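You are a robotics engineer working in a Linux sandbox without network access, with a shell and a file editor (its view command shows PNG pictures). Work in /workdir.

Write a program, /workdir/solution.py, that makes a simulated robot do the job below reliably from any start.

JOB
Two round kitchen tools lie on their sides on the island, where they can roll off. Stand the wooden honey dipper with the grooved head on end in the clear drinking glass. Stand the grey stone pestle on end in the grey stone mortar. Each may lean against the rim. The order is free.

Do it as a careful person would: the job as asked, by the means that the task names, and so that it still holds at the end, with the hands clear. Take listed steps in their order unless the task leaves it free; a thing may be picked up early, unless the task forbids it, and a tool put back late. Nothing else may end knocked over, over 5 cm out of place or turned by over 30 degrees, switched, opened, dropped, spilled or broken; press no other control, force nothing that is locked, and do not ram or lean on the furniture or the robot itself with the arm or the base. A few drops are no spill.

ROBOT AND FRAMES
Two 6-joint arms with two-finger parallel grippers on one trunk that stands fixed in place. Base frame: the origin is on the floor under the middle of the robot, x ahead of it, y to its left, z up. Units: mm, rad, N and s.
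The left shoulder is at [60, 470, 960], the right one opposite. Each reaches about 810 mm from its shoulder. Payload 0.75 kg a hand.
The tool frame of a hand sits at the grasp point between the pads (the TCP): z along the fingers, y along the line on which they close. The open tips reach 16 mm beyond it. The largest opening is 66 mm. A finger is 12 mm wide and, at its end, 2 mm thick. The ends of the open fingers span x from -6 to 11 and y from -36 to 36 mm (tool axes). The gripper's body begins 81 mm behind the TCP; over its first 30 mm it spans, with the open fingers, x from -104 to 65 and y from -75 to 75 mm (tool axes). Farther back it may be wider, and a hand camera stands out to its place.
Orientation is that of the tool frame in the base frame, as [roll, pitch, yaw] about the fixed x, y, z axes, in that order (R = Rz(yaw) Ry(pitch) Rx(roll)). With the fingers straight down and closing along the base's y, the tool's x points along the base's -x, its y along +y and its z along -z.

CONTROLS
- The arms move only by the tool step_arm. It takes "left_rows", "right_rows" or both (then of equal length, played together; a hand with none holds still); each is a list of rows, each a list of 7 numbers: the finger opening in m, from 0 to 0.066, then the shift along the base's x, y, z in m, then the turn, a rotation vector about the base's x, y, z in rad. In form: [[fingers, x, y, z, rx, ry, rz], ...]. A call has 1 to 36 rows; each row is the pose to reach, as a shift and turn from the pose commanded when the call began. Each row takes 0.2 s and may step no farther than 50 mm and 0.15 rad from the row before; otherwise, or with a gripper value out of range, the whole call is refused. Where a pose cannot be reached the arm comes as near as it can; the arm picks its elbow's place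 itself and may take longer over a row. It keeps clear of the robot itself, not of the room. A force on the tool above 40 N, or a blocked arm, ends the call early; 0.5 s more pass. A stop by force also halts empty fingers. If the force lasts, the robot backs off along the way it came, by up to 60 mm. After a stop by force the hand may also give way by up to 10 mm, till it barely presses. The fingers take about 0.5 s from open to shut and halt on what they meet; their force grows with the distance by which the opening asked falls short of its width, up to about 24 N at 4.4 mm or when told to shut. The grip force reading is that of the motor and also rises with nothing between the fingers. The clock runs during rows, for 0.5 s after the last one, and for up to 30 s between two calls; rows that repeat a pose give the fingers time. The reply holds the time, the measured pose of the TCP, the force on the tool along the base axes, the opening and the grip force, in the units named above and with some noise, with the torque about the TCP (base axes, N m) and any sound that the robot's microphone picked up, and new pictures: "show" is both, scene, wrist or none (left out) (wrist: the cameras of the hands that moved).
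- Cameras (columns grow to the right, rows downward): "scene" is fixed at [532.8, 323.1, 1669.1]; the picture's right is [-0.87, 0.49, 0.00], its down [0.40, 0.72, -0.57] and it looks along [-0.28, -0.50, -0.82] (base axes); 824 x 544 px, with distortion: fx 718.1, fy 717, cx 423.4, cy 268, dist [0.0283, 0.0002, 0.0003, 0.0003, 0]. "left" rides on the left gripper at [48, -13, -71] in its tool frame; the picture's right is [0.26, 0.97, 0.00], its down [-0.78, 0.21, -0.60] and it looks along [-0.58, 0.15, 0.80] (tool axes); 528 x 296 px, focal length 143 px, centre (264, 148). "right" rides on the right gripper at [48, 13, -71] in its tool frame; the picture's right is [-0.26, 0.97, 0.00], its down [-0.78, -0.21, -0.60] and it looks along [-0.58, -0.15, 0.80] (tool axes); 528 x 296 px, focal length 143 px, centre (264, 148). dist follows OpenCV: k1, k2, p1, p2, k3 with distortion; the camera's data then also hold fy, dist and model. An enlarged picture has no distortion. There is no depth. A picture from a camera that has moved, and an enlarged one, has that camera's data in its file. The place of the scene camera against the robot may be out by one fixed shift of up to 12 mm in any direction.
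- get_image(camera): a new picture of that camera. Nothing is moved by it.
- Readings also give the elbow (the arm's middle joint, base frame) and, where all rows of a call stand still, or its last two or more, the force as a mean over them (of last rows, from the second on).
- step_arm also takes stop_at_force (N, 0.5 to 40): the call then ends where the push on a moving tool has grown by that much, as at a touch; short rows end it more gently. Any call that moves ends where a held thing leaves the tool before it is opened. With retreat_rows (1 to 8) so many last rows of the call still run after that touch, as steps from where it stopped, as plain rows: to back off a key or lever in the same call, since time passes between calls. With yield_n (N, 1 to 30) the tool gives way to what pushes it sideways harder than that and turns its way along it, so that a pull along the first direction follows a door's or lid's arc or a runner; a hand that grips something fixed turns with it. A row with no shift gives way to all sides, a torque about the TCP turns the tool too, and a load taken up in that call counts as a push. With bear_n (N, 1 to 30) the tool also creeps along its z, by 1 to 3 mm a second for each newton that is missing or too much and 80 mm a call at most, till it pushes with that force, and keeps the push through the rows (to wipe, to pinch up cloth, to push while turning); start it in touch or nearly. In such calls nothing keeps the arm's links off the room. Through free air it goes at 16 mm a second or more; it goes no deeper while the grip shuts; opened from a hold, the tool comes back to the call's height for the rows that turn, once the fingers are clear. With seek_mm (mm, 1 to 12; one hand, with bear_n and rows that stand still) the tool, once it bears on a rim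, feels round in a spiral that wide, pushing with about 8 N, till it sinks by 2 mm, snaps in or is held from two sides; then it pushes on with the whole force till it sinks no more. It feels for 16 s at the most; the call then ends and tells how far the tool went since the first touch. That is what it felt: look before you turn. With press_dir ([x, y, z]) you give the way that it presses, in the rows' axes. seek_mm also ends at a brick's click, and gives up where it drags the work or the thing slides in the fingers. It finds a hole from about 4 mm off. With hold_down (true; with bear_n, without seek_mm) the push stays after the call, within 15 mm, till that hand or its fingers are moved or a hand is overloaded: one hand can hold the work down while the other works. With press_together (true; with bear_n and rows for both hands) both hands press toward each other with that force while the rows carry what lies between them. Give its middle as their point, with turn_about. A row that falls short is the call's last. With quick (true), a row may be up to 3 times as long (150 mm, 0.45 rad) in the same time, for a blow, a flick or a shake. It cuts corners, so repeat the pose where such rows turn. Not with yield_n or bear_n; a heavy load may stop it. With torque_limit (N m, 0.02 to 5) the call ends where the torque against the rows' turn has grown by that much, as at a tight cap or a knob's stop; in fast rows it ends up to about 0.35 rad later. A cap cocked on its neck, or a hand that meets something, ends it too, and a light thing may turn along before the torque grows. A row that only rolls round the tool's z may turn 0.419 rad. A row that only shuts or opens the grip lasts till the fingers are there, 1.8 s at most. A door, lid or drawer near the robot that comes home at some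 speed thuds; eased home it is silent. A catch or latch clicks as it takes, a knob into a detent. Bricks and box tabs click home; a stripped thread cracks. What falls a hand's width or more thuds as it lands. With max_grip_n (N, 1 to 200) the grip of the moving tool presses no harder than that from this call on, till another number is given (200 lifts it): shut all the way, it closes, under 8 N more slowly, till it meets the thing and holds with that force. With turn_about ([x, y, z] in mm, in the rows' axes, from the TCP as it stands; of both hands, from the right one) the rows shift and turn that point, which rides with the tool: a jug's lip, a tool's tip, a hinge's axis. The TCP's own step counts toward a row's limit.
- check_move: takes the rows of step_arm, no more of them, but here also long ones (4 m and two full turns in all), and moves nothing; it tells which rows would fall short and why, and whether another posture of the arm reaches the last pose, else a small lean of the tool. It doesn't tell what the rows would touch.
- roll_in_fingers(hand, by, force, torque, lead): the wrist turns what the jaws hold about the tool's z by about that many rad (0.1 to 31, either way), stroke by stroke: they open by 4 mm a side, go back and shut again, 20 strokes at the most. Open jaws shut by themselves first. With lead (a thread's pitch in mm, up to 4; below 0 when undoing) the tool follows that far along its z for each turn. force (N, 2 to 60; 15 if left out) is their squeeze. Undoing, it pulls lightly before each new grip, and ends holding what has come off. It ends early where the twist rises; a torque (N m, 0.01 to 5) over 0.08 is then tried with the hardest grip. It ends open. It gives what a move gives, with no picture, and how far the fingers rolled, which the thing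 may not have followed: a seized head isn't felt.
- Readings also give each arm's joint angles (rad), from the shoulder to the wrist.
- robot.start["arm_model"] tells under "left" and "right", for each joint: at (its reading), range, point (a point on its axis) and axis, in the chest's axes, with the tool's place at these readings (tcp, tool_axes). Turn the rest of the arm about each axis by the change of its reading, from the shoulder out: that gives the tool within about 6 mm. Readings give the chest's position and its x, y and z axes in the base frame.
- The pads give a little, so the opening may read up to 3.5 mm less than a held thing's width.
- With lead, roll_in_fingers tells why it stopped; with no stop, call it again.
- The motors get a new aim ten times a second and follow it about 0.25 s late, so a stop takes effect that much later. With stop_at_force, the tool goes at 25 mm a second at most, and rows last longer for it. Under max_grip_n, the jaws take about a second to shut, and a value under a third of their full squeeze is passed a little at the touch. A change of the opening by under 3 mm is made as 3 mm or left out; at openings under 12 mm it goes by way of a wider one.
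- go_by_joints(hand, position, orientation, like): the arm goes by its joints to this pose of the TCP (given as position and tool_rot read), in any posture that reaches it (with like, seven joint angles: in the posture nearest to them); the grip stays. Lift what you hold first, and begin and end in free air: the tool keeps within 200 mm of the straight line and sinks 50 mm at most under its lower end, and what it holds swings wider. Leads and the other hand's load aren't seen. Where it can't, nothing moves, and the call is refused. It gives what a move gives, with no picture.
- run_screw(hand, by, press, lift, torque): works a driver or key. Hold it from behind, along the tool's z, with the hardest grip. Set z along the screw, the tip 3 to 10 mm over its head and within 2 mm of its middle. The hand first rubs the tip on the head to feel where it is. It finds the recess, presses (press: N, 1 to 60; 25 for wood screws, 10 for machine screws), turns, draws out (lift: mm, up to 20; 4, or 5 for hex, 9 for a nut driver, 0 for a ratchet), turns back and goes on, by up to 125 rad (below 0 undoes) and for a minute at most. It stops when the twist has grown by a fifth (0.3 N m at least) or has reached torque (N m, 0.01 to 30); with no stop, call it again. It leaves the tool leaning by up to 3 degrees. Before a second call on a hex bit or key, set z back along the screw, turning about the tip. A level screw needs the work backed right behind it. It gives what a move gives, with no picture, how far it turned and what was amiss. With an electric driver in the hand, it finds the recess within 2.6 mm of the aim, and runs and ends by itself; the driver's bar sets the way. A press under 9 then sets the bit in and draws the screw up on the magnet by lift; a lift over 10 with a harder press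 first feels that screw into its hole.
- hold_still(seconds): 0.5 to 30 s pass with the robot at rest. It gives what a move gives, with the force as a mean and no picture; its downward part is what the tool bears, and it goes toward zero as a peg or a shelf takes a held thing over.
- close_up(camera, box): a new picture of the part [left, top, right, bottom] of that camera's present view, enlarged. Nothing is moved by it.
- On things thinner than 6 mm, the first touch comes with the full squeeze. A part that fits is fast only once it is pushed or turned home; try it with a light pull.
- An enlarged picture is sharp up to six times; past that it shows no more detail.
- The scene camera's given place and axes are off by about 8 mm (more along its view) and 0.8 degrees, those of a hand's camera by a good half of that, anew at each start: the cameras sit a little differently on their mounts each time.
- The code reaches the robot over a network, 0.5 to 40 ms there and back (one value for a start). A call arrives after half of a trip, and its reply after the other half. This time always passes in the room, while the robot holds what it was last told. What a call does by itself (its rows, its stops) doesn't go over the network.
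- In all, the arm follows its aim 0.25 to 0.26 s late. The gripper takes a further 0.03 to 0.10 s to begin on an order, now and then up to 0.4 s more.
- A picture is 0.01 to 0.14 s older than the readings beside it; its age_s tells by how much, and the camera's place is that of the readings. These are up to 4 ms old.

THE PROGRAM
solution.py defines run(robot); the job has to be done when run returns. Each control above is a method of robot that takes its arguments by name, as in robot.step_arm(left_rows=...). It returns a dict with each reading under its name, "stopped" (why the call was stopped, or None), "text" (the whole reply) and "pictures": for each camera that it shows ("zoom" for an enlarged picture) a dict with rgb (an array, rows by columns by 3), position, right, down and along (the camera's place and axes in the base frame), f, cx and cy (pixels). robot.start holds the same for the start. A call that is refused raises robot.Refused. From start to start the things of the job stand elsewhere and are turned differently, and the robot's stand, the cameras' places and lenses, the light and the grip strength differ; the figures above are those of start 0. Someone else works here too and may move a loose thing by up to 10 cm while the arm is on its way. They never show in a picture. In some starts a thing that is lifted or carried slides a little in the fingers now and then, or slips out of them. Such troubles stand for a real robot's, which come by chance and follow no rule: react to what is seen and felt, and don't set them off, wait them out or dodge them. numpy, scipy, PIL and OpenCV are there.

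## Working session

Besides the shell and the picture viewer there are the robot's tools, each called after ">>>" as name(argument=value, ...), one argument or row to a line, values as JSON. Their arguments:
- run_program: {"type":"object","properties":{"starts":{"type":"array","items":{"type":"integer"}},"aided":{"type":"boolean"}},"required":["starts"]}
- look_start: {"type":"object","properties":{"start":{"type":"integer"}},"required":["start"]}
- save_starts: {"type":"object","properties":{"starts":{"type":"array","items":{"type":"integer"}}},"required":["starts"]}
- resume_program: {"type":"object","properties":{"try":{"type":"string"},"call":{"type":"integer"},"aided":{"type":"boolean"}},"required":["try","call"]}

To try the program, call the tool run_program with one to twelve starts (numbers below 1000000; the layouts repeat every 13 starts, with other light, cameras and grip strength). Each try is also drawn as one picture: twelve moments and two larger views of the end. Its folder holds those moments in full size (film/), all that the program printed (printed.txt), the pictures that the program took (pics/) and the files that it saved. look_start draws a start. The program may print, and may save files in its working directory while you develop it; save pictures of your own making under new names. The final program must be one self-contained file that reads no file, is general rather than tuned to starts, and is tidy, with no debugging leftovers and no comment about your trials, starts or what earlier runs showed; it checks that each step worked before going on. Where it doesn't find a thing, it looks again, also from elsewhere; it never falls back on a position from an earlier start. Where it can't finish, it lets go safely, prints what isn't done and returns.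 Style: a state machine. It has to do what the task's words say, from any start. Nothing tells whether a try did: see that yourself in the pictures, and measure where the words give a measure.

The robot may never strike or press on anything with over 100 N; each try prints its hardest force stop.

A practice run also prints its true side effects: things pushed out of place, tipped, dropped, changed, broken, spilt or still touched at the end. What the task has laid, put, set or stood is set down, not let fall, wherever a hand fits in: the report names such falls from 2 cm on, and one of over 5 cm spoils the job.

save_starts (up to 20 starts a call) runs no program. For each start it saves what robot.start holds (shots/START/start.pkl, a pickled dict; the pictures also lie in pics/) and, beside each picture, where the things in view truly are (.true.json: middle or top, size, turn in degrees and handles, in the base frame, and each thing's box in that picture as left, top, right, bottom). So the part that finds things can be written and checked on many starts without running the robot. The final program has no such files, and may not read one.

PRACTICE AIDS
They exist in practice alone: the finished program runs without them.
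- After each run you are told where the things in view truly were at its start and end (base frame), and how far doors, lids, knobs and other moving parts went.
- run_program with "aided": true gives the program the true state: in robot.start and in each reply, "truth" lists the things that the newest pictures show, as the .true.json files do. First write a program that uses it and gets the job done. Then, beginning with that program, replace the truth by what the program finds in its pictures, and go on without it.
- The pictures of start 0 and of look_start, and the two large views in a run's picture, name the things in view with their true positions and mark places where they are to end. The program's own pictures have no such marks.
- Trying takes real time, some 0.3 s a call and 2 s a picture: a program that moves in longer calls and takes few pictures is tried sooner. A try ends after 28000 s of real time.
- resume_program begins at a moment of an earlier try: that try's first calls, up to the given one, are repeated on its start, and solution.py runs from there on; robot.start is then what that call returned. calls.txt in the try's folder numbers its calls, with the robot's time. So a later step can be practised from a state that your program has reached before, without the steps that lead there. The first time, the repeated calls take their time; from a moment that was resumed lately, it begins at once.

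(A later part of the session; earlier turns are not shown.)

```bash
cd /workdir; cat > t1.py <<'E'
import pickle,json,numpy as np,cv2
for s in range(20):
    d=pickle.load(open(f'shots/{s}/start.pkl','rb'))
    t=json.load(open(f'shots/{s}/pics/000_scene.true.json'))
    print('==',s,d['left_position'],d['right_position'],d['chest position'],d['pictures']['scene']['position'],d['pictures']['scene']['along'],d['pictures']['scene']['f'],d['pictures']['scene']['rgb'].shape)
    for th in t['things']:
        print('   ',{k:v for k,v in th.items()})
ims=[cv2.imread(f'shots/{s}/pics/000_scene.png') for s in range(20)]
for k in range(5):
    g=np.vstack([np.hstack(ims[4*k:4*k+2]),np.hstack(ims[4*k+2:4*k+4])])
    cv2.imwrite(f'pics/g{k}.png',g)
E
python3 t1.py
```

```text
== 0 [281.4, 69.6, 1110.0] [279.7, -218.0, 1163.0] [-0.0, -0.1, 960.2] [ 532.8  323.1 1669.1] [-0.278  -0.4994 -0.8206] 718.1 (544, 824, 3)
    {'name': 'honey dipper', 'centre': [346.0, 33.0, 912.0], 'size': [140.0, 24.0, 24.0], 'yaw': 94.0, 'tilt': 0, 'foot_top_z': [900.0, 924.0], 'box': [401, 358, 473, 452]}
    {'name': 'tumbler', 'top': [529.0, 34.0, 912.0], 'size': [49.0, 49.0], 'yaw': -7.0}
    {'name': 'pestle', 'centre': [391.0, -225.0, 919.0], 'size': [151.0, 39.0, 39.0], 'yaw': 57.0, 'tilt': 0, 'foot_top_z': [900.0, 939.0], 'handles': [[374.0, -250.0, 916.0]], 'box': [286, 209, 329, 307]}
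    {'name': 'mortar', 'top': [535.0, -214.0, 924.0], 'size': [56.0, 56.0], 'yaw': -172.0}
    {'name': 'tumbler', 'centre': [529.0, 34.0, 946.0], 'size': [80.0, 78.0, 92.0], 'yaw': -7.0, 'tilt': 0, 'foot_top_z': [900.0, 992.0], 'box': [235, 412, 321, 515]}
    {'name': 'mortar', 'centre': [535.0, -214.0, 945.0], 'size': [130.0, 127.0, 90.0], 'yaw': -172.0, 'tilt': 0, 'foot_top_z': [900.0, 990.0], 'box': [133, 230, 252, 343]}
== 1 [272.2, 101.3, 1110.2] [275.8, -89.0, 1110.2] [0.1, 0.1, 959.8] [ 878.9 -172.2 1497.5] [-0.7181  0.2624 -0.6446] 647.1 (544, 824, 3)
    {'name': 'honey dipper', 'centre': [312.0, 85.0, 912.0], 'size': [140.0, 24.0, 24.0], 'yaw': -65.0, 'tilt': 0, 'foot_top_z': [900.0, 924.0], 'box': [425, 286, 502, 340]}
    {'name': 'pestle', 'centre': [316.0, -134.0, 919.0], 'size': [151.0, 39.0, 39.0], 'yaw': 82.0, 'tilt': 0, 'foot_top_z': [900.0, 939.0], 'handles': [[311.0, -164.0, 916.0]], 'box': [230, 327, 361, 375]}
    {'name': 'mortar', 'top': [514.0, -23.0, 924.0], 'size': [56.0, 56.0], 'yaw': -30.0}
    {'name': 'tumbler', 'centre': [465.0, 162.0, 946.0], 'size': [80.0, 78.0, 92.0], 'yaw': -35.0, 'tilt': 0, 'foot_top_z': [900.0, 992.0], 'box': [548, 306, 631, 411]}
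    {'name': 'mortar', 'centre': [514.0, -23.0, 945.0], 'size': [130.0, 127.0, 90.0], 'yaw': -30.0, 'tilt': 0, 'foot_top_z': [900.0, 990.0], 'box': [378, 364, 517, 509]}
    {'name': 'piece of bread', 'centre': [649.0, -6.0, 980.0], 'corners': [[666.0, -13.0, 980.0], [655.0, 11.0, 977.0], [634.0, 0.0, 980.0], [638.0, -19.0, 987.0]], 'top_z': 994.0, 'box': [505, 522, 549, 547]}
    {'name': 'piece of bread', 'centre': [664.0, 26.0, 974.0], 'corners': [[685.0, 19.0, 968.0], [674.0, 42.0, 973.0], [646.0, 38.0, 979.0], [664.0, 4.0, 964.0]], 'top_z': 985.0, 'box': [548, 524, 593, 547]}
    {'name': 'piece of bread', 'centre': [687.0, 1.0, 981.0], 'corners': [[704.0, 3.0, 980.0], [687.0, 15.0, 980.0], [673.0, 1.0, 981.0], [679.0, -12.0, 982.0]], 'top_z': 991.0}
    {'name': 'piece of bread', 'centre': [691.0, 58.0, 977.0], 'corners': [[714.0, 54.0, 973.0], [692.0, 77.0, 976.0], [671.0, 65.0, 980.0], [679.0, 38.0, 978.0]], 'top_z': 989.0, 'box': [606, 537, 629, 547]}
== 2 [282.2, 68.7, 1109.3] [300.8, -187.0, 1111.5] [0.0, -0.2, 960.1] [ 745.9 -286.1 1631.4] [-0.5534  0.3205 -0.7688] 667.9 (544, 824, 3)
    {'name': 'honey dipper', 'centre': [351.0, 64.0, 912.0], 'size': [140.0, 24.0, 24.0], 'yaw': -82.0, 'tilt': 0, 'foot_top_z': [900.0, 924.0], 'box': [454, 294, 534, 347]}
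    {'name': 'pestle', 'centre': [357.0, -243.0, 919.0], 'size': [151.0, 39.0, 39.0], 'yaw': -59.0, 'tilt': 0, 'foot_top_z': [900.0, 939.0], 'handles': [[342.0, -217.0, 916.0]], 'box': [236, 372, 328, 483]}
    {'name': 'mortar', 'top': [510.0, -115.0, 924.0], 'size': [56.0, 56.0], 'yaw': 103.0}
    {'name': 'tumbler', 'centre': [448.0, 91.0, 946.0], 'size': [80.0, 78.0, 92.0], 'yaw': 138.0, 'tilt': 0, 'foot_top_z': [900.0, 992.0], 'box': [527, 301, 599, 391]}
    {'name': 'mortar', 'centre': [510.0, -115.0, 945.0], 'size': [130.0, 127.0, 90.0], 'yaw': 103.0, 'tilt': 0, 'foot_top_z': [900.0, 990.0], 'box': [382, 397, 507, 528]}
    {'name': 'parsley sprig', 'centre': [562.0, -428.0, 909.0], 'size': [107.0, 30.0, 17.0], 'yaw': 94.0, 'tilt': 0, 'foot_top_z': [900.0, 917.0]}
    {'name': 'piece of bread', 'centre': [649.0, -5.0, 980.0], 'corners': [[666.0, -13.0, 980.0], [655.0, 11.0, 977.0], [634.0, 0.0, 980.0], [638.0, -19.0, 987.0]], 'top_z': 994.0, 'box': [592, 498, 633, 542]}
    {'name': 'parsley sprig', 'centre': [612.0, -385.0, 909.0], 'size': [113.0, 34.0, 17.0], 'yaw': 86.0, 'tilt': 0, 'foot_top_z': [900.0, 917.0]}
    {'name': 'piece of bread', 'centre': [649.0, -24.0, 961.0], 'corners': [[656.0, -30.0, 964.0], [650.0, -15.0, 965.0], [642.0, -18.0, 967.0], [651.0, -36.0, 956.0]], 'top_z': 970.0, 'box': [582, 522, 604, 544]}
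    {'name': 'piece of bread', 'centre': [655.0, -3.0, 961.0], 'corners': [[669.0, -9.0, 963.0], [664.0, 9.0, 957.0], [643.0, 0.0, 958.0], [644.0, -12.0, 960.0]], 'top_z': 967.0, 'box': [602, 532, 631, 543]}
    {'name': 'piece of bread', 'centre': [664.0, 26.0, 974.0], 'corners': [[685.0, 19.0, 968.0], [674.0, 42.0, 973.0], [646.0, 38.0, 979.0], [664.0, 5.0, 964.0]], 'top_z': 985.0, 'box': [624, 493, 670, 545]}
    {'name': 'piece of bread', 'centre': [664.0, -42.0, 971.0], 'corners': [[676.0, -52.0, 966.0], [673.0, -37.0, 976.0], [656.0, -35.0, 970.0], [660.0, -51.0, 965.0]], 'top_z': 980.0, 'box': [583, 539, 601, 547]}
    {'name': 'piece of bread', 'centre': [673.0, -25.0, 968.0], 'corners': [[688.0, -34.0, 965.0], [682.0, -11.0, 968.0], [663.0, -11.0, 971.0], [669.0, -37.0, 962.0]], 'top_z': 981.0, 'box': [599, 537, 628, 547]}
    {'name': 'piece of bread', 'centre': [691.0, 58.0, 977.0], 'corners': [[714.0, 55.0, 973.0], [692.0, 77.0, 976.0], [671.0, 65.0, 980.0], [679.0, 38.0, 978.0]], 'top_z': 989.0, 'box': [663, 499, 714, 547]}
    {'name': 'piece of bread', 'centre': [683.0, 51.0, 956.0], 'corners': [[702.0, 60.0, 948.0], [689.0, 70.0, 948.0], [663.0, 51.0, 964.0], [683.0, 28.0, 964.0]], 'top_z': 971.0, 'box': [660, 506, 680, 548]}
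    {'name': 'piece of bread', 'centre': [687.0, 1.0, 981.0], 'corners': [[704.0, 3.0, 980.0], [687.0, 15.0, 980.0], [673.0, 1.0, 981.0], [679.0, -11.0, 982.0]], 'top_z': 991.0, 'box': [628, 536, 660, 547]}
== 3 [280.6, 74.8, 1109.2] [291.4, -202.0, 1145.5] [0.0, 0.1, 959.9] [ 795.5 -376.8 1592.8] [-0.5497  0.3958 -0.7356] 625.8 (544, 824, 3)
    {'name': 'honey dipper', 'centre': [390.0, -23.0, 912.0], 'size': [140.0, 24.0, 24.0], 'yaw': 75.0, 'tilt': 0, 'foot_top_z': [900.0, 924.0], 'box': [409, 306, 503, 346]}
    {'name': 'pestle', 'centre': [332.0, -272.0, 919.0], 'size': [151.0, 39.0, 39.0], 'yaw': -32.0, 'tilt': 0, 'foot_top_z': [900.0, 939.0], 'handles': [[307.0, -256.0, 915.0]], 'box': [251, 334, 289, 444]}
    {'name': 'mortar', 'top': [521.0, -172.0, 924.0], 'size': [56.0, 56.0], 'yaw': 58.0}
    {'name': 'tumbler', 'centre': [508.0, 120.0, 946.0], 'size': [80.0, 78.0, 92.0], 'yaw': 24.0, 'tilt': 0, 'foot_top_z': [900.0, 992.0], 'box': [566, 272, 640, 360]}
    {'name': 'mortar', 'centre': [521.0, -172.0, 945.0], 'size': [130.0, 127.0, 90.0], 'yaw': 58.0, 'tilt': 0, 'foot_top_z': [900.0, 990.0], 'box': [366, 373, 488, 500]}
    {'name': 'piece of bread', 'centre': [649.0, -55.0, 980.0], 'corners': [[666.0, -63.0, 980.0], [655.0, -39.0, 977.0], [634.0, -50.0, 980.0], [638.0, -69.0, 987.0]], 'top_z': 994.0, 'box': [571, 442, 611, 479]}
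    {'name': 'piece of bread', 'centre': [664.0, -24.0, 974.0], 'corners': [[685.0, -31.0, 968.0], [674.0, -8.0, 973.0], [646.0, -12.0, 979.0], [664.0, -45.0, 964.0]], 'top_z': 985.0, 'box': [601, 433, 644, 478]}
    {'name': 'piece of bread', 'centre': [649.0, -74.0, 961.0], 'corners': [[656.0, -80.0, 964.0], [650.0, -65.0, 965.0], [642.0, -68.0, 967.0], [651.0, -86.0, 956.0]], 'top_z': 970.0, 'box': [564, 464, 584, 488]}
    {'name': 'piece of bread', 'centre': [655.0, -53.0, 961.0], 'corners': [[669.0, -59.0, 963.0], [664.0, -41.0, 957.0], [643.0, -50.0, 958.0], [644.0, -62.0, 960.0]], 'top_z': 967.0, 'box': [577, 462, 611, 481]}
    {'name': 'piece of bread', 'centre': [664.0, -92.0, 971.0], 'corners': [[676.0, -102.0, 966.0], [673.0, -87.0, 976.0], [656.0, -85.0, 970.0], [660.0, -101.0, 965.0]], 'top_z': 980.0, 'box': [564, 480, 587, 514]}
    {'name': 'parsley sprig', 'centre': [562.0, -478.0, 909.0], 'size': [107.0, 30.0, 17.0], 'yaw': 94.0, 'tilt': 0, 'foot_top_z': [900.0, 917.0]}
    {'name': 'piece of bread', 'centre': [691.0, 8.0, 977.0], 'corners': [[714.0, 5.0, 973.0], [692.0, 27.0, 976.0], [671.0, 15.0, 980.0], [679.0, -12.0, 978.0]], 'top_z': 989.0, 'box': [638, 436, 686, 476]}
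    {'name': 'piece of bread', 'centre': [683.0, 1.0, 956.0], 'corners': [[702.0, 10.0, 948.0], [689.0, 20.0, 948.0], [663.0, 1.0, 964.0], [683.0, -22.0, 964.0]], 'top_z': 971.0, 'box': [635, 445, 657, 482]}
    {'name': 'piece of bread', 'centre': [673.0, -75.0, 968.0], 'corners': [[688.0, -84.0, 965.0], [682.0, -61.0, 968.0], [663.0, -61.0, 971.0], [669.0, -87.0, 962.0]], 'top_z': 981.0, 'box': [581, 477, 612, 512]}
    {'name': 'piece of bread', 'centre': [687.0, -49.0, 981.0], 'corners': [[704.0, -47.0, 980.0], [687.0, -35.0, 980.0], [673.0, -49.0, 981.0], [679.0, -61.0, 982.0]], 'top_z': 991.0, 'box': [607, 472, 644, 499]}
    {'name': 'piece of bread', 'centre': [684.0, -104.0, 956.0], 'corners': [[694.0, -101.0, 960.0], [679.0, -92.0, 958.0], [678.0, -111.0, 961.0], [691.0, -114.0, 956.0]], 'top_z': 967.0, 'box': [570, 509, 586, 538]}
== 4 [288.5, 35.6, 1109.4] [327.3, -260.7, 1110.9] [0.0, -0.1, 959.9] [ 867.2  271.6 1967.2] [-0.4838 -0.3199 -0.8146] 732.7 (544, 824, 3)
    {'name': 'honey dipper', 'centre': [352.0, -10.0, 912.0], 'size': [140.0, 24.0, 24.0], 'yaw': -57.0, 'tilt': 0, 'foot_top_z': [900.0, 924.0], 'box': [413, 345, 498, 360]}
    {'name': 'tumbler', 'top': [514.0, 79.0, 912.0], 'size': [49.0, 49.0], 'yaw': -12.0}
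    {'name': 'pestle', 'centre': [334.0, -329.0, 919.0], 'size': [151.0, 39.0, 39.0], 'yaw': -113.0, 'tilt': 0, 'foot_top_z': [900.0, 939.0], 'handles': [[346.0, -302.0, 916.0]], 'box': [284, 224, 336, 292]}
    {'name': 'mortar', 'top': [515.0, -195.0, 924.0], 'size': [56.0, 56.0], 'yaw': -67.0}
    {'name': 'mortar', 'centre': [515.0, -195.0, 945.0], 'size': [130.0, 127.0, 90.0], 'yaw': -67.0, 'tilt': 0, 'foot_top_z': [900.0, 990.0], 'box': [255, 312, 341, 399]}
    {'name': 'tumbler', 'centre': [514.0, 79.0, 946.0], 'size': [80.0, 78.0, 92.0], 'yaw': -12.0, 'tilt': 0, 'foot_top_z': [900.0, 992.0], 'box': [421, 415, 478, 487]}
    {'name': 'piece of bread', 'centre': [649.0, -124.0, 961.0], 'corners': [[656.0, -130.0, 964.0], [650.0, -115.0, 965.0], [642.0, -118.0, 967.0], [651.0, -136.0, 956.0]], 'top_z': 970.0, 'box': [271, 444, 278, 452]}
    {'name': 'piece of bread', 'centre': [649.0, -105.0, 980.0], 'corners': [[666.0, -113.0, 980.0], [655.0, -89.0, 977.0], [634.0, -100.0, 980.0], [638.0, -119.0, 987.0]], 'top_z': 994.0, 'box': [274, 435, 301, 470]}
    {'name': 'piece of bread', 'centre': [664.0, -142.0, 971.0], 'corners': [[676.0, -152.0, 966.0], [673.0, -137.0, 976.0], [656.0, -135.0, 970.0], [660.0, -151.0, 965.0]], 'top_z': 980.0, 'box': [251, 442, 272, 456]}
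    {'name': 'parsley sprig', 'centre': [562.0, -528.0, 909.0], 'size': [107.0, 30.0, 17.0], 'yaw': 94.0, 'tilt': 0, 'foot_top_z': [900.0, 917.0], 'box': [116, 287, 162, 315]}
    {'name': 'piece of bread', 'centre': [659.0, -135.0, 953.0], 'corners': [[668.0, -133.0, 954.0], [664.0, -125.0, 950.0], [652.0, -134.0, 945.0], [655.0, -143.0, 954.0]], 'top_z': 964.0, 'box': [267, 446, 275, 453]}
    {'name': 'piece of bread', 'centre': [649.0, -91.0, 950.0], 'corners': [[656.0, -75.0, 952.0], [643.0, -78.0, 950.0], [636.0, -95.0, 952.0], [656.0, -105.0, 948.0]], 'top_z': 965.0, 'box': [298, 453, 306, 461]}
    {'name': 'piece of bread', 'centre': [673.0, -125.0, 968.0], 'corners': [[688.0, -134.0, 965.0], [682.0, -111.0, 968.0], [663.0, -111.0, 971.0], [669.0, -137.0, 962.0]], 'top_z': 981.0, 'box': [253, 452, 279, 472]}
    {'name': 'parsley sprig', 'centre': [612.0, -485.0, 909.0], 'size': [113.0, 34.0, 17.0], 'yaw': 86.0, 'tilt': 0, 'foot_top_z': [900.0, 917.0], 'box': [113, 315, 160, 355]}
    {'name': 'piece of bread', 'centre': [684.0, -154.0, 956.0], 'corners': [[694.0, -151.0, 960.0], [679.0, -142.0, 958.0], [678.0, -161.0, 961.0], [691.0, -164.0, 956.0]], 'top_z': 967.0, 'box': [242, 450, 256, 462]}
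    {'name': 'piece of bread', 'centre': [655.0, -66.0, 950.0], 'corners': [[666.0, -62.0, 959.0], [660.0, -56.0, 938.0], [644.0, -68.0, 948.0], [649.0, -76.0, 948.0]], 'top_z': 968.0, 'box': [308, 472, 317, 486]}
== 5 [286.8, 45.6, 1108.8] [309.7, -171.9, 1111.0] [0.1, -0.1, 960.0] [ 868.7  -84.8 1602.7] [-0.6797  0.0721 -0.7299] 721.9 (544, 824, 3)
    {'name': 'honey dipper', 'centre': [385.0, -18.0, 912.0], 'size': [140.0, 24.0, 24.0], 'yaw': -40.0, 'tilt': 0, 'foot_top_z': [900.0, 924.0], 'box': [401, 327, 472, 410]}
    {'name': 'tumbler', 'top': [414.0, 127.0, 912.0], 'size': [49.0, 49.0], 'yaw': -53.0}
    {'name': 'pestle', 'centre': [379.0, -175.0, 919.0], 'size': [151.0, 39.0, 39.0], 'yaw': 64.0, 'tilt': 0, 'foot_top_z': [900.0, 939.0], 'handles': [[366.0, -202.0, 916.0]], 'box': [239, 342, 365, 400]}
    {'name': 'mortar', 'top': [526.0, -177.0, 924.0], 'size': [56.0, 56.0], 'yaw': 5.0}
    {'name': 'tumbler', 'centre': [414.0, 127.0, 946.0], 'size': [80.0, 78.0, 92.0], 'yaw': -53.0, 'tilt': 0, 'foot_top_z': [900.0, 992.0], 'box': [536, 303, 618, 407]}
    {'name': 'mortar', 'centre': [526.0, -177.0, 945.0], 'size': [130.0, 127.0, 90.0], 'yaw': 5.0, 'tilt': 0, 'foot_top_z': [900.0, 990.0], 'box': [214, 394, 357, 540]}
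    {'name': 'piece of bread', 'centre': [649.0, -55.0, 980.0], 'corners': [[666.0, -63.0, 980.0], [655.0, -39.0, 977.0], [634.0, -50.0, 980.0], [638.0, -69.0, 987.0]], 'top_z': 994.0}
    {'name': 'piece of bread', 'centre': [673.0, -75.0, 968.0], 'corners': [[688.0, -84.0, 965.0], [682.0, -61.0, 968.0], [663.0, -61.0, 971.0], [669.0, -87.0, 962.0]], 'top_z': 981.0}
    {'name': 'piece of bread', 'centre': [664.0, -24.0, 974.0], 'corners': [[685.0, -31.0, 968.0], [674.0, -8.0, 973.0], [646.0, -12.0, 979.0], [664.0, -45.0, 964.0]], 'top_z': 985.0}
    {'name': 'piece of bread', 'centre': [687.0, -49.0, 981.0], 'corners': [[704.0, -47.0, 980.0], [687.0, -35.0, 980.0], [673.0, -49.0, 981.0], [679.0, -61.0, 982.0]], 'top_z': 991.0}
    {'name': 'parsley sprig', 'centre': [562.0, -478.0, 909.0], 'size': [107.0, 30.0, 17.0], 'yaw': 94.0, 'tilt': 0, 'foot_top_z': [900.0, 917.0], 'box': [2, 543, 25, 549]}
    {'name': 'piece of bread', 'centre': [702.0, -95.0, 968.0], 'corners': [[720.0, -97.0, 964.0], [714.0, -84.0, 965.0], [687.0, -88.0, 976.0], [691.0, -111.0, 973.0]], 'top_z': 978.0}
    {'name': 'piece of bread', 'centre': [691.0, 8.0, 977.0], 'corners': [[714.0, 5.0, 973.0], [692.0, 27.0, 976.0], [671.0, 15.0, 980.0], [679.0, -12.0, 978.0]], 'top_z': 989.0}
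    {'name': 'piece of bread', 'centre': [716.0, -80.0, 982.0], 'corners': [[728.0, -69.0, 980.0], [706.0, -68.0, 978.0], [703.0, -90.0, 985.0], [718.0, -97.0, 980.0]], 'top_z': 998.0}
    {'name': 'parsley sprig', 'centre': [612.0, -435.0, 909.0], 'size': [113.0, 34.0, 17.0], 'yaw': 86.0, 'tilt': 0, 'foot_top_z': [900.0, 917.0]}
== 6 [275.0, 92.6, 1109.6] [303.2, -183.4, 1110.9] [-0.0, -0.1, 960.0] [1110.6  -24.3 1874.5] [-0.7004 -0.0246 -0.7133] 732.7 (544, 824, 3)
< truncated lines 86-193 >
...[80.0, 78.0, 92.0], 'yaw': -35.0, 'tilt': 0, 'foot_top_z': [900.0, 992.0], 'box': [519, 259, 591, 352]}
    {'name': 'mortar', 'centre': [514.0, -23.0, 945.0], 'size': [130.0, 127.0, 90.0], 'yaw': -30.0, 'tilt': 0, 'foot_top_z': [900.0, 990.0], 'box': [425, 363, 552, 493]}
    {'name': 'piece of bread', 'centre': [649.0, -6.0, 980.0], 'corners': [[666.0, -13.0, 980.0], [655.0, 11.0, 977.0], [634.0, 0.0, 980.0], [638.0, -19.0, 987.0]], 'top_z': 994.0, 'box': [587, 478, 631, 517]}
    {'name': 'piece of bread', 'centre': [649.0, -24.0, 961.0], 'corners': [[656.0, -30.0, 964.0], [650.0, -15.0, 965.0], [642.0, -19.0, 967.0], [651.0, -36.0, 956.0]], 'top_z': 970.0, 'box': [583, 503, 603, 531]}
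    {'name': 'piece of bread', 'centre': [664.0, -42.0, 971.0], 'corners': [[676.0, -52.0, 966.0], [673.0, -37.0, 976.0], [656.0, -35.0, 970.0], [660.0, -51.0, 965.0]], 'top_z': 980.0, 'box': [588, 523, 613, 547]}
    {'name': 'piece of bread', 'centre': [655.0, -3.0, 961.0], 'corners': [[669.0, -9.0, 963.0], [664.0, 9.0, 957.0], [643.0, 0.0, 958.0], [644.0, -12.0, 960.0]], 'top_z': 967.0, 'box': [593, 501, 631, 516]}
    {'name': 'piece of bread', 'centre': [658.0, -17.0, 947.0], 'corners': [[669.0, -18.0, 956.0], [662.0, -2.0, 952.0], [646.0, -17.0, 944.0], [650.0, -29.0, 940.0]], 'top_z': 957.0, 'box': [586, 514, 607, 531]}
    {'name': 'piece of bread', 'centre': [673.0, -25.0, 968.0], 'corners': [[688.0, -34.0, 965.0], [682.0, -11.0, 968.0], [663.0, -11.0, 971.0], [669.0, -38.0, 962.0]], 'top_z': 981.0, 'box': [601, 515, 638, 547]}
    {'name': 'piece of bread', 'centre': [664.0, 26.0, 974.0], 'corners': [[685.0, 19.0, 968.0], [674.0, 42.0, 973.0], [646.0, 38.0, 979.0], [664.0, 4.0, 964.0]], 'top_z': 985.0, 'box': [615, 458, 666, 509]}
    {'name': 'piece of bread', 'centre': [687.0, 1.0, 981.0], 'corners': [[704.0, 3.0, 980.0], [687.0, 15.0, 980.0], [673.0, 1.0, 981.0], [679.0, -12.0, 982.0]], 'top_z': 991.0, 'box': [630, 503, 670, 532]}
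    {'name': 'piece of bread', 'centre': [694.0, -7.0, 964.0], 'corners': [[709.0, -2.0, 970.0], [684.0, 10.0, 964.0], [674.0, -5.0, 960.0], [696.0, -26.0, 964.0]], 'top_z': 975.0, 'box': [628, 513, 667, 547]}
== 15 [277.8, 84.7, 1109.8] [300.4, -187.6, 1111.4] [0.1, 0.0, 959.9] [ 826.9 -460.4 1440.3] [-0.6617  0.5049 -0.5542] 695.6 (544, 824, 3)
    {'name': 'honey dipper', 'centre': [351.0, 64.0, 912.0], 'size': [140.0, 24.0, 24.0], 'yaw': -82.0, 'tilt': 0, 'foot_top_z': [900.0, 924.0], 'box': [485, 294, 557, 342]}
    {'name': 'tumbler', 'top': [448.0, 91.0, 912.0], 'size': [49.0, 49.0], 'yaw': 138.0}
    {'name': 'pestle', 'centre': [357.0, -243.0, 919.0], 'size': [151.0, 39.0, 39.0], 'yaw': -59.0, 'tilt': 0, 'foot_top_z': [900.0, 939.0], 'handles': [[342.0, -217.0, 916.0]], 'box': [260, 370, 354, 482]}
    {'name': 'tumbler', 'centre': [448.0, 91.0, 946.0], 'size': [80.0, 78.0, 92.0], 'yaw': 138.0, 'tilt': 0, 'foot_top_z': [900.0, 992.0], 'box': [566, 271, 645, 373]}
    {'name': 'mortar', 'centre': [510.0, -115.0, 945.0], 'size': [130.0, 127.0, 90.0], 'yaw': 103.0, 'tilt': 0, 'foot_top_z': [900.0, 990.0], 'box': [441, 355, 585, 504]}
    {'name': 'parsley sprig', 'centre': [562.0, -428.0, 909.0], 'size': [107.0, 30.0, 17.0], 'yaw': 94.0, 'tilt': 0, 'foot_top_z': [900.0, 917.0]}
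    {'name': 'piece of bread', 'centre': [649.0, -5.0, 980.0], 'corners': [[666.0, -13.0, 980.0], [655.0, 11.0, 977.0], [634.0, 0.0, 980.0], [638.0, -19.0, 987.0]], 'top_z': 994.0, 'box': [690, 429, 741, 472]}
    {'name': 'parsley sprig', 'centre': [612.0, -385.0, 909.0], 'size': [113.0, 34.0, 17.0], 'yaw': 86.0, 'tilt': 0, 'foot_top_z': [900.0, 917.0]}
    {'name': 'piece of bread', 'centre': [649.0, -24.0, 961.0], 'corners': [[656.0, -30.0, 964.0], [650.0, -15.0, 965.0], [642.0, -18.0, 967.0], [651.0, -36.0, 956.0]], 'top_z': 970.0, 'box': [689, 457, 709, 477]}
    {'name': 'piece of bread', 'centre': [664.0, 26.0, 974.0], 'corners': [[685.0, 19.0, 968.0], [674.0, 42.0, 973.0], [646.0, 38.0, 979.0], [664.0, 5.0, 964.0]], 'top_z': 985.0, 'box': [726, 422, 780, 474]}
    {'name': 'piece of bread', 'centre': [655.0, -3.0, 961.0], 'corners': [[669.0, -9.0, 963.0], [664.0, 9.0, 957.0], [643.0, 0.0, 958.0], [644.0, -12.0, 960.0]], 'top_z': 967.0, 'box': [696, 456, 737, 473]}
    {'name': 'piece of bread', 'centre': [664.0, -42.0, 971.0], 'corners': [[676.0, -52.0, 966.0], [673.0, -37.0, 976.0], [656.0, -35.0, 970.0], [660.0, -51.0, 965.0]], 'top_z': 980.0, 'box': [691, 470, 720, 506]}
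    {'name': 'piece of bread', 'centre': [673.0, -25.0, 968.0], 'corners': [[688.0, -34.0, 965.0], [682.0, -11.0, 968.0], [663.0, -11.0, 971.0], [669.0, -37.0, 962.0]], 'top_z': 981.0, 'box': [710, 466, 748, 506]}
    {'name': 'piece of bread', 'centre': [691.0, 58.0, 977.0], 'corners': [[714.0, 55.0, 973.0], [692.0, 77.0, 976.0], [671.0, 65.0, 980.0], [679.0, 38.0, 978.0]], 'top_z': 989.0, 'box': [769, 423, 825, 467]}
    {'name': 'piece of bread', 'centre': [684.0, -54.0, 956.0], 'corners': [[694.0, -51.0, 960.0], [679.0, -42.0, 958.0], [678.0, -61.0, 961.0], [691.0, -64.0, 956.0]], 'top_z': 967.0, 'box': [710, 503, 721, 515]}
    {'name': 'piece of bread', 'centre': [683.0, 51.0, 956.0], 'corners': [[702.0, 60.0, 948.0], [689.0, 70.0, 948.0], [663.0, 51.0, 964.0], [683.0, 28.0, 964.0]], 'top_z': 971.0, 'box': [768, 438, 795, 472]}
== 16 [285.1, 53.6, 1108.8] [288.6, -205.4, 1111.0] [-0.0, 0.0, 960.0] [ 619.4 -455.4 1667.2] [-0.2993  0.5164 -0.8023] 602.4 (544, 824, 3)
    {'name': 'honey dipper', 'centre': [390.0, -23.0, 912.0], 'size': [140.0, 24.0, 24.0], 'yaw': 75.0, 'tilt': 0, 'foot_top_z': [900.0, 924.0], 'box': [411, 279, 480, 342]}
    {'name': 'tumbler', 'top': [508.0, 120.0, 912.0], 'size': [49.0, 49.0], 'yaw': 24.0}
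    {'name': 'pestle', 'centre': [332.0, -272.0, 919.0], 'size': [151.0, 39.0, 39.0], 'yaw': -32.0, 'tilt': 0, 'foot_top_z': [900.0, 939.0], 'handles': [[307.0, -256.0, 915.0]], 'box': [285, 377, 345, 485]}
    {'name': 'mortar', 'top': [521.0, -172.0, 924.0], 'size': [56.0, 56.0], 'yaw': 58.0}
    {'name': 'mortar', 'centre': [521.0, -172.0, 945.0], 'size': [130.0, 127.0, 90.0], 'yaw': 58.0, 'tilt': 0, 'foot_top_z': [900.0, 990.0], 'box': [428, 363, 539, 477]}
    {'name': 'tumbler', 'centre': [508.0, 120.0, 946.0], 'size': [80.0, 78.0, 92.0], 'yaw': 24.0, 'tilt': 0, 'foot_top_z': [900.0, 992.0], 'box': [534, 220, 596, 297]}
    {'name': 'piece of bread', 'centre': [649.0, -55.0, 980.0], 'corners': [[666.0, -63.0, 980.0], [655.0, -39.0, 977.0], [634.0, -50.0, 980.0], [638.0, -69.0, 987.0]], 'top_z': 994.0, 'box': [604, 375, 638, 401]}
    {'name': 'piece of bread', 'centre': [655.0, -16.0, 950.0], 'corners': [[666.0, -12.0, 959.0], [660.0, -6.0, 938.0], [644.0, -18.0, 948.0], [649.0, -26.0, 948.0]], 'top_z': 968.0, 'box': [618, 369, 623, 376]}
    {'name': 'piece of bread', 'centre': [649.0, -74.0, 961.0], 'corners': [[656.0, -80.0, 964.0], [650.0, -65.0, 965.0], [642.0, -68.0, 967.0], [651.0, -86.0, 956.0]], 'top_z': 970.0, 'box': [604, 394, 618, 415]}
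    {'name': 'piece of bread', 'centre': [664.0, -24.0, 974.0], 'corners': [[685.0, -31.0, 968.0], [674.0, -8.0, 973.0], [646.0, -12.0, 979.0], [664.0, -45.0, 964.0]], 'top_z': 985.0, 'box': [621, 355, 658, 393]}
    {'name': 'parsley sprig', 'centre': [562.0, -478.0, 909.0], 'size': [107.0, 30.0, 17.0], 'yaw': 94.0, 'tilt': 0, 'foot_top_z': [900.0, 917.0]}
    {'name': 'piece of bread', 'centre': [655.0, -53.0, 961.0], 'corners': [[669.0, -59.0, 963.0], [664.0, -41.0, 957.0], [643.0, -50.0, 958.0], [644.0, -62.0, 960.0]], 'top_z': 967.0, 'box': [605, 391, 623, 402]}
    {'name': 'piece of bread', 'centre': [664.0, -92.0, 971.0], 'corners': [[676.0, -102.0, 966.0], [673.0, -87.0, 976.0], [656.0, -85.0, 970.0], [660.0, -101.0, 965.0]], 'top_z': 980.0, 'box': [610, 408, 631, 435]}
    {'name': 'piece of bread', 'centre': [673.0, -75.0, 968.0], 'corners': [[688.0, -84.0, 965.0], [682.0, -61.0, 968.0], [663.0, -61.0, 971.0], [669.0, -87.0, 962.0]], 'top_z': 981.0, 'box': [618, 399, 646, 428]}
    {'name': 'parsley sprig', 'centre': [612.0, -435.0, 909.0], 'size': [113.0, 34.0, 17.0], 'yaw': 86.0, 'tilt': 0, 'foot_top_z': [900.0, 917.0]}
    {'name': 'piece of bread', 'centre': [691.0, 8.0, 977.0], 'corners': [[714.0, 5.0, 973.0], [692.0, 27.0, 976.0], [671.0, 15.0, 980.0], [679.0, -12.0, 978.0]], 'top_z': 989.0, 'box': [648, 349, 685, 377]}
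== 17 [300.0, 469.1, 1158.9] [271.9, -227.6, 1170.4] [0.2, -0.0, 959.7] [ 980.6 -198.7 1639.9] [-0.6829  0.2111 -0.6993] 710.4 (544, 824, 3)
    {'name': 'honey dipper', 'centre': [352.0, -10.0, 912.0], 'size': [140.0, 24.0, 24.0], 'yaw': -57.0, 'tilt': 0, 'foot_top_z': [900.0, 924.0], 'box': [363, 279, 433, 336]}
    {'name': 'pestle', 'centre': [334.0, -329.0, 919.0], 'size': [151.0, 39.0, 39.0], 'yaw': -113.0, 'tilt': 0, 'foot_top_z': [900.0, 939.0], 'handles': [[346.0, -302.0, 916.0]], 'box': [95, 324, 217, 361]}
    {'name': 'mortar', 'top': [515.0, -195.0, 924.0], 'size': [56.0, 56.0], 'yaw': -67.0}
    {'name': 'mortar', 'centre': [515.0, -195.0, 945.0], 'size': [130.0, 127.0, 90.0], 'yaw': -67.0, 'tilt': 0, 'foot_top_z': [900.0, 990.0], 'box': [216, 352, 338, 476]}
    {'name': 'piece of bread', 'centre': [649.0, -106.0, 980.0], 'corners': [[666.0, -113.0, 980.0], [655.0, -89.0, 977.0], [634.0, -100.0, 980.0], [638.0, -119.0, 987.0]], 'top_z': 994.0, 'box': [373, 471, 410, 515]}
    {'name': 'piece of bread', 'centre': [649.0, -124.0, 961.0], 'corners': [[656.0, -130.0, 964.0], [650.0, -115.0, 965.0], [642.0, -119.0, 967.0], [651.0, -136.0, 956.0]], 'top_z': 970.0, 'box': [363, 495, 381, 517]}
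== 18 [275.8, 90.6, 1137.5] [295.3, -195.6, 1111.2] [0.2, 0.1, 960.0] [ 838.3   81.6 1618.4] [-0.6692 -0.172  -0.7229] 732.7 (544, 824, 3)
    {'name': 'honey dipper', 'centre': [385.0, -18.0, 912.0], 'size': [140.0, 24.0, 24.0], 'yaw': -40.0, 'tilt': 0, 'foot_top_z': [900.0, 924.0], 'box': [389, 372, 490, 434]}
    {'name': 'tumbler', 'top': [414.0, 127.0, 912.0], 'size': [49.0, 49.0], 'yaw': -53.0}
    {'name': 'pestle', 'centre': [379.0, -175.0, 919.0], 'size': [151.0, 39.0, 39.0], 'yaw': 64.0, 'tilt': 0, 'foot_top_z': [900.0, 939.0], 'handles': [[366.0, -202.0, 916.0]], 'box': [266, 324, 365, 406]}
    {'name': 'mortar', 'top': [526.0, -177.0, 924.0], 'size': [56.0, 56.0], 'yaw': 5.0}
    {'name': 'tumbler', 'centre': [414.0, 127.0, 946.0], 'size': [80.0, 78.0, 92.0], 'yaw': -53.0, 'tilt': 0, 'foot_top_z': [900.0, 992.0], 'box': [531, 378, 617, 487]}
    {'name': 'mortar', 'centre': [526.0, -177.0, 945.0], 'size': [130.0, 127.0, 90.0], 'yaw': 5.0, 'tilt': 0, 'foot_top_z': [900.0, 990.0], 'box': [180, 381, 317, 519]}
    {'name': 'piece of bread', 'centre': [649.0, -55.0, 980.0], 'corners': [[666.0, -63.0, 980.0], [655.0, -39.0, 977.0], [634.0, -50.0, 980.0], [638.0, -69.0, 987.0]], 'top_z': 994.0}
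    {'name': 'parsley sprig', 'centre': [562.0, -478.0, 909.0], 'size': [107.0, 30.0, 17.0], 'yaw': 94.0, 'tilt': 0, 'foot_top_z': [900.0, 917.0], 'box': [-2, 435, 37, 458]}
    {'name': 'piece of bread', 'centre': [673.0, -75.0, 968.0], 'corners': [[688.0, -84.0, 965.0], [682.0, -61.0, 968.0], [663.0, -61.0, 971.0], [669.0, -87.0, 962.0]], 'top_z': 981.0}
    {'name': 'piece of bread', 'centre': [664.0, -24.0, 974.0], 'corners': [[685.0, -31.0, 968.0], [674.0, -8.0, 973.0], [646.0, -12.0, 979.0], [664.0, -45.0, 964.0]], 'top_z': 985.0}
    {'name': 'parsley sprig', 'centre': [612.0, -435.0, 909.0], 'size': [113.0, 34.0, 17.0], 'yaw': 86.0, 'tilt': 0, 'foot_top_z': [900.0, 917.0], 'box': [-3, 482, 44, 524]}
    {'name': 'piece of bread', 'centre': [687.0, -49.0, 981.0], 'corners': [[704.0, -47.0, 980.0], [687.0, -35.0, 980.0], [673.0, -49.0, 981.0], [679.0, -61.0, 982.0]], 'top_z': 991.0}
    {'name': 'piece of bread', 'centre': [702.0, -95.0, 968.0], 'corners': [[720.0, -97.0, 964.0], [714.0, -84.0, 965.0], [687.0, -88.0, 976.0], [691.0, -111.0, 973.0]], 'top_z': 978.0}
== 19 [274.5, 94.7, 1109.3] [291.2, -201.4, 1111.3] [0.0, 0.0, 960.0] [ 721.1  272.  1662.1] [-0.4853 -0.4086 -0.773 ] 658.6 (544, 824, 3)
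    {'name': 'honey dipper', 'centre': [322.0, 40.0, 912.0], 'size': [140.0, 24.0, 24.0], 'yaw': -114.0, 'tilt': 0, 'foot_top_z': [900.0, 924.0], 'box': [462, 319, 520, 407]}
    {'name': 'tumbler', 'top': [460.0, 131.0, 912.0], 'size': [49.0, 49.0], 'yaw': 162.0}
    {'name': 'pestle', 'centre': [320.0, -180.0, 919.0], 'size': [151.0, 39.0, 39.0], 'yaw': 69.0, 'tilt': 0, 'foot_top_z': [900.0, 939.0], 'handles': [[309.0, -208.0, 916.0]], 'box': [341, 236, 401, 314]}
    {'name': 'mortar', 'top': [500.0, -223.0, 924.0], 'size': [56.0, 56.0], 'yaw': 72.0}
    {'name': 'tumbler', 'centre': [460.0, 131.0, 946.0], 'size': [80.0, 78.0, 92.0], 'yaw': 162.0, 'tilt': 0, 'foot_top_z': [900.0, 992.0], 'box': [451, 420, 526, 516]}
    {'name': 'mortar', 'centre': [500.0, -223.0, 945.0], 'size': [130.0, 127.0, 90.0], 'yaw': 72.0, 'tilt': 0, 'foot_top_z': [900.0, 990.0], 'box': [191, 266, 298, 371]}
    {'name': 'parsley sprig', 'centre': [562.0, -428.0, 909.0], 'size': [107.0, 30.0, 17.0], 'yaw': 94.0, 'tilt': 0, 'foot_top_z': [900.0, 917.0], 'box': [106, 277, 156, 313]}
    {'name': 'piece of bread', 'centre': [649.0, -5.0, 980.0], 'corners': [[666.0, -13.0, 980.0], [655.0, 11.0, 977.0], [634.0, 0.0, 980.0], [638.0, -19.0, 987.0]], 'top_z': 994.0, 'box': [249, 488, 290, 538]}
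    {'name': 'parsley sprig', 'centre': [612.0, -385.0, 909.0], 'size': [113.0, 34.0, 17.0], 'yaw': 86.0, 'tilt': 0, 'foot_top_z': [900.0, 917.0], 'box': [96, 310, 144, 362]}
    {'name': 'piece of bread', 'centre': [649.0, 9.0, 950.0], 'corners': [[656.0, 25.0, 952.0], [643.0, 22.0, 950.0], [636.0, 5.0, 952.0], [656.0, -5.0, 948.0]], 'top_z': 965.0, 'box': [286, 515, 298, 528]}
    {'name': 'piece of bread', 'centre': [664.0, 26.0, 974.0], 'corners': [[685.0, 19.0, 968.0], [674.0, 42.0, 973.0], [646.0, 38.0, 979.0], [664.0, 5.0, 964.0]], 'top_z': 985.0, 'box': [258, 526, 308, 547]}
    {'name': 'piece of bread', 'centre': [649.0, -24.0, 961.0], 'corners': [[656.0, -30.0, 964.0], [650.0, -15.0, 965.0], [642.0, -18.0, 967.0], [651.0, -36.0, 956.0]], 'top_z': 970.0, 'box': [252, 498, 259, 510]}
    {'name': 'piece of bread', 'centre': [664.0, -42.0, 971.0], 'corners': [[676.0, -52.0, 966.0], [673.0, -37.0, 976.0], [656.0, -35.0, 970.0], [660.0, -51.0, 965.0]], 'top_z': 980.0, 'box': [223, 495, 253, 513]}
    {'name': 'piece of bread', 'centre': [659.0, -35.0, 953.0], 'corners': [[668.0, -33.0, 954.0], [664.0, -25.0, 950.0], [652.0, -34.0, 945.0], [655.0, -43.0, 954.0]], 'top_z': 964.0, 'box': [243, 501, 254, 511]}
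    {'name': 'piece of bread', 'centre': [691.0, 58.0, 977.0], 'corners': [[714.0, 55.0, 973.0], [692.0, 77.0, 976.0], [671.0, 65.0, 980.0], [679.0, 38.0, 978.0]], 'top_z': 989.0}
    {'name': 'piece of bread', 'centre': [673.0, -25.0, 968.0], 'corners': [[688.0, -34.0, 965.0], [682.0, -11.0, 968.0], [663.0, -11.0, 971.0], [669.0, -37.0, 962.0]], 'top_z': 981.0, 'box': [222, 510, 258, 536]}
```

```bash
cd /workdir; cat > t1.py <<'E'
import pickle,json,numpy as np,cv2
for s in range(13):
    o={}
    for c in ['scene','left','right']:
      for ss in (s,s+13):
        try: t=json.load(open(f'shots/{ss}/pics/000_{c}.true.json'))
        except: continue
        for th in t['things']:
            if 'centre' in th and th['name'] in('honey dipper','pestle','mortar','tumbler'): o[th['name']]=(th['centre'],th['yaw'],th['size'])
    print(s,*[f"{k}:{o[k][0]} {o[k][1]}" for k in sorted(o)])
    print('     ',[o[k][2] for k in sorted(o)])
for s in range(20):
    d=pickle.load(open(f'shots/{s}/start.pkl','rb'))
    print(s,d['left_position'],d['left_tool_rot'],d['right_position'],d['right_tool_rot'],d['pictures']['scene']['position'],d['pictures']['scene']['f'],d['pictures']['left']['f'],d['pictures']['scene'].get('dist'))
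E
python3 t1.py
```

```text
0 honey dipper:[346.0, 33.0, 912.0] 94.0 mortar:[535.0, -214.0, 945.0] -172.0 pestle:[391.0, -225.0, 919.0] 57.0 tumbler:[529.0, 34.0, 946.0] -7.0
      [[140.0, 24.0, 24.0], [130.0, 127.0, 90.0], [151.0, 39.0, 39.0], [80.0, 78.0, 92.0]]
1 honey dipper:[312.0, 85.0, 912.0] -65.0 mortar:[514.0, -23.0, 945.0] -30.0 pestle:[316.0, -134.0, 919.0] 82.0 tumbler:[465.0, 162.0, 946.0] -35.0
      [[140.0, 24.0, 24.0], [130.0, 127.0, 90.0], [151.0, 39.0, 39.0], [80.0, 78.0, 92.0]]
2 honey dipper:[351.0, 64.0, 912.0] -82.0 mortar:[510.0, -115.0, 945.0] 103.0 pestle:[357.0, -243.0, 919.0] -59.0 tumbler:[448.0, 91.0, 946.0] 138.0
      [[140.0, 24.0, 24.0], [130.0, 127.0, 90.0], [151.0, 39.0, 39.0], [80.0, 78.0, 92.0]]
3 honey dipper:[390.0, -23.0, 912.0] 75.0 mortar:[521.0, -172.0, 945.0] 58.0 pestle:[332.0, -272.0, 919.0] -32.0 tumbler:[508.0, 120.0, 946.0] 24.0
      [[140.0, 24.0, 24.0], [130.0, 127.0, 90.0], [151.0, 39.0, 39.0], [80.0, 78.0, 92.0]]
4 honey dipper:[352.0, -10.0, 912.0] -57.0 mortar:[515.0, -195.0, 945.0] -67.0 pestle:[334.0, -329.0, 919.0] -113.0 tumbler:[514.0, 79.0, 946.0] -12.0
      [[140.0, 24.0, 24.0], [130.0, 127.0, 90.0], [151.0, 39.0, 39.0], [80.0, 78.0, 92.0]]
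5 honey dipper:[385.0, -18.0, 912.0] -40.0 mortar:[526.0, -177.0, 945.0] 5.0 pestle:[379.0, -175.0, 919.0] 64.0 tumbler:[414.0, 127.0, 946.0] -53.0
      [[140.0, 24.0, 24.0], [130.0, 127.0, 90.0], [151.0, 39.0, 39.0], [80.0, 78.0, 92.0]]
6 honey dipper:[322.0, 40.0, 912.0] -114.0 mortar:[500.0, -223.0, 945.0] 72.0 pestle:[320.0, -180.0, 919.0] 69.0 tumbler:[460.0, 131.0, 946.0] 162.0
      [[140.0, 24.0, 24.0], [130.0, 127.0, 90.0], [151.0, 39.0, 39.0], [80.0, 78.0, 92.0]]
7 honey dipper:[334.0, 138.0, 912.0] 30.0 mortar:[511.0, -9.0, 945.0] -95.0 pestle:[364.0, -210.0, 919.0] 54.0 tumbler:[528.0, 190.0, 946.0] -35.0
      [[140.0, 24.0, 24.0], [130.0, 127.0, 90.0], [151.0, 39.0, 39.0], [80.0, 78.0, 92.0]]
8 honey dipper:[357.0, 44.0, 912.0] 113.0 mortar:[460.0, -262.0, 945.0] 160.0 pestle:[347.0, -105.0, 919.0] 19.0 tumbler:[456.0, 203.0, 946.0] -49.0
      [[140.0, 24.0, 24.0], [130.0, 127.0, 90.0], [151.0, 39.0, 39.0], [80.0, 78.0, 92.0]]
9 honey dipper:[406.0, -46.0, 912.0] -124.0 mortar:[556.0, -72.0, 945.0] -152.0 pestle:[409.0, -324.0, 919.0] -15.0 tumbler:[542.0, 172.0, 946.0] 173.0
      [[140.0, 24.0, 24.0], [130.0, 127.0, 90.0], [151.0, 39.0, 39.0], [80.0, 78.0, 92.0]]
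10 honey dipper:[346.0, 98.0, 912.0] -172.0 mortar:[498.0, -226.0, 945.0] 152.0 pestle:[344.0, -273.0, 919.0] 113.0 tumbler:[465.0, -30.0, 946.0] -82.0
      [[140.0, 24.0, 24.0], [130.0, 127.0, 90.0], [151.0, 39.0, 39.0], [80.0, 78.0, 92.0]]
11 honey dipper:[368.0, -36.0, 912.0] -57.0 mortar:[547.0, -323.0, 945.0] 101.0 pestle:[504.0, -203.0, 919.0] -173.0 tumbler:[509.0, -59.0, 946.0] 88.0
      [[140.0, 24.0, 24.0], [130.0, 127.0, 90.0], [151.0, 39.0, 39.0], [80.0, 78.0, 92.0]]
12 honey dipper:[400.0, 25.0, 912.0] -20.0 mortar:[529.0, -254.0, 945.0] -25.0 pestle:[327.0, -296.0, 919.0] 58.0 tumbler:[484.0, 202.0, 946.0] 40.0
      [[140.0, 24.0, 24.0], [130.0, 127.0, 90.0], [151.0, 39.0, 39.0], [80.0, 78.0, 92.0]]
0 [281.4, 69.6, 1110.0] [3.131, -0.007, 3.14] [279.7, -218.0, 1163.0] [-3.133, -0.007, -3.14] [ 532.8  323.1 1669.1] 718.1 143.3 [0.0283 0.0002 0.0003 0.0003 0.    ]
1 [272.2, 101.3, 1110.2] [3.131, -0.006, -3.141] [275.8, -89.0, 1110.2] [-3.131, -0.007, -3.14] [ 878.9 -172.2 1497.5] 647.1 143.3 [0.0283 0.0002 0.0003 0.0003 0.    ]
2 [282.2, 68.7, 1109.3] [3.129, -0.007, 3.141] [300.8, -187.0, 1111.5] [-3.138, -0.005, -3.14] [ 745.9 -286.1 1631.4] 667.9 143.3 [0.0283 0.0002 0.0003 0.0003 0.    ]
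3 [280.6, 74.8, 1109.2] [3.129, -0.007, 3.14] [291.4, -202.0, 1145.5] [-3.136, -0.007, -3.14] [ 795.5 -376.8 1592.8] 625.8 143.3 [0.0283 0.0002 0.0003 0.0003 0.    ]
4 [288.5, 35.6, 1109.4] [3.131, -0.005, 3.14] [327.3, -260.7, 1110.9] [-3.135, -0.007, -3.14] [ 867.2  271.6 1967.2] 732.7 143.3 [0.0283 0.0002 0.0003 0.0003 0.    ]
5 [286.8, 45.6, 1108.8] [3.129, -0.007, 3.14] [309.7, -171.9, 1111.0] [-3.134, -0.005, -3.14] [ 868.7  -84.8 1602.7] 721.9 143.3 [0.0283 0.0002 0.0003 0.0003 0.    ]
6 [275.0, 92.6, 1109.6] [3.129, -0.007, 3.14] [303.2, -183.4, 1110.9] [-3.135, -0.007, -3.14] [1110.6  -24.3 1874.5] 732.7 143.3 [0.0283 0.0002 0.0003 0.0003 0.    ]
7 [306.6, 178.0, 1111.4] [3.135, -0.007, -3.141] [276.2, -87.6, 1109.8] [-3.131, -0.007, 3.142] [ 877.4  136.1 1606.9] 603.7 143.3 [0.0283 0.0002 0.0003 0.0003 0.    ]
8 [273.3, 98.7, 1110.5] [3.131, -0.006, 3.14] [263.5, -121.8, 1110.6] [-3.131, -0.002, -3.141] [ 956.4 -239.3 1480.4] 695.1 143.3 [0.0283 0.0002 0.0003 0.0003 0.    ]
9 [286.3, 49.4, 1109.2] [3.129, -0.005, 3.14] [304.1, -180.8, 1110.9] [-3.136, -0.01, -3.138] [ 867.6 -304.1 1643.9] 687.6 143.3 [0.0283 0.0002 0.0003 0.0003 0.    ]
10 [397.0, 469.7, 1107.7] [3.14, -0.009, 3.141] [340.7, -313.5, 1112.1] [-3.14, -0.005, 3.141] [1242.6 -557.  2254.9] 732.7 143.3 [0.0283 0.0002 0.0003 0.0003 0.    ]
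11 [396.4, 470.0, 1105.8] [3.14, -0.01, 3.138] [320.5, -269.0, 1111.0] [-3.136, -0.009, -3.14] [ 759.8 -388.1 1785.2] 664.9 143.3 [0.0283 0.0002 0.0003 0.0003 0.    ]
12 [277.1, 87.6, 1110.2] [3.131, -0.005, -3.141] [294.3, -196.8, 1110.8] [-3.133, -0.009, -3.14] [ 848.5  -81.2 1684. ] 732.7 143.3 [0.0283 0.0002 0.0003 0.0003 0.    ]
13 [277.9, 82.8, 1109.9] [3.131, -0.007, 3.14] [289.5, -204.9, 1143.0] [-3.136, -0.007, -3.14] [ 690.5 -428.5 1650.9] 622.1 143.3 [0.0283 0.0002 0.0003 0.0003 0.    ]
14 [262.5, 124.9, 1110.4] [3.131, -0.005, 3.142] [274.1, -93.8, 1110.0] [-3.131, -0.007, -3.14] [ 687.9 -304.  1623.3] 690.1 143.3 [0.0283 0.0002 0.0003 0.0003 0.    ]
15 [277.8, 84.7, 1109.8] [3.129, -0.005, 3.14] [300.4, -187.6, 1111.4] [-3.135, -0.005, -3.14] [ 826.9 -460.4 1440.3] 695.6 143.3 [0.0283 0.0002 0.0003 0.0003 0.    ]
16 [285.1, 53.6, 1108.8] [3.128, -0.007, -3.141] [288.6, -205.4, 1111.0] [-3.135, -0.007, -3.14] [ 619.4 -455.4 1667.2] 602.4 143.3 [0.0283 0.0002 0.0003 0.0003 0.    ]
17 [300.0, 469.1, 1158.9] [3.14, -0.004, 3.14] [271.9, -227.6, 1170.4] [-3.134, -0.007, 3.138] [ 980.6 -198.7 1639.9] 710.4 143.3 [0.0283 0.0002 0.0003 0.0003 0.    ]
18 [275.8, 90.6, 1137.5] [3.129, -0.005, 3.14] [295.3, -195.6, 1111.2] [-3.135, -0.005, -3.14] [ 838.3   81.6 1618.4] 732.7 143.3 [0.0283 0.0002 0.0003 0.0003 0.    ]
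19 [274.5, 94.7, 1109.3] [3.129, -0.007, 3.14] [291.2, -201.4, 1111.3] [-3.134, -0.005, -3.14] [ 721.1  272.  1662.1] 658.6 143.3 [0.0283 0.0002 0.0003 0.0003 0.    ]
```

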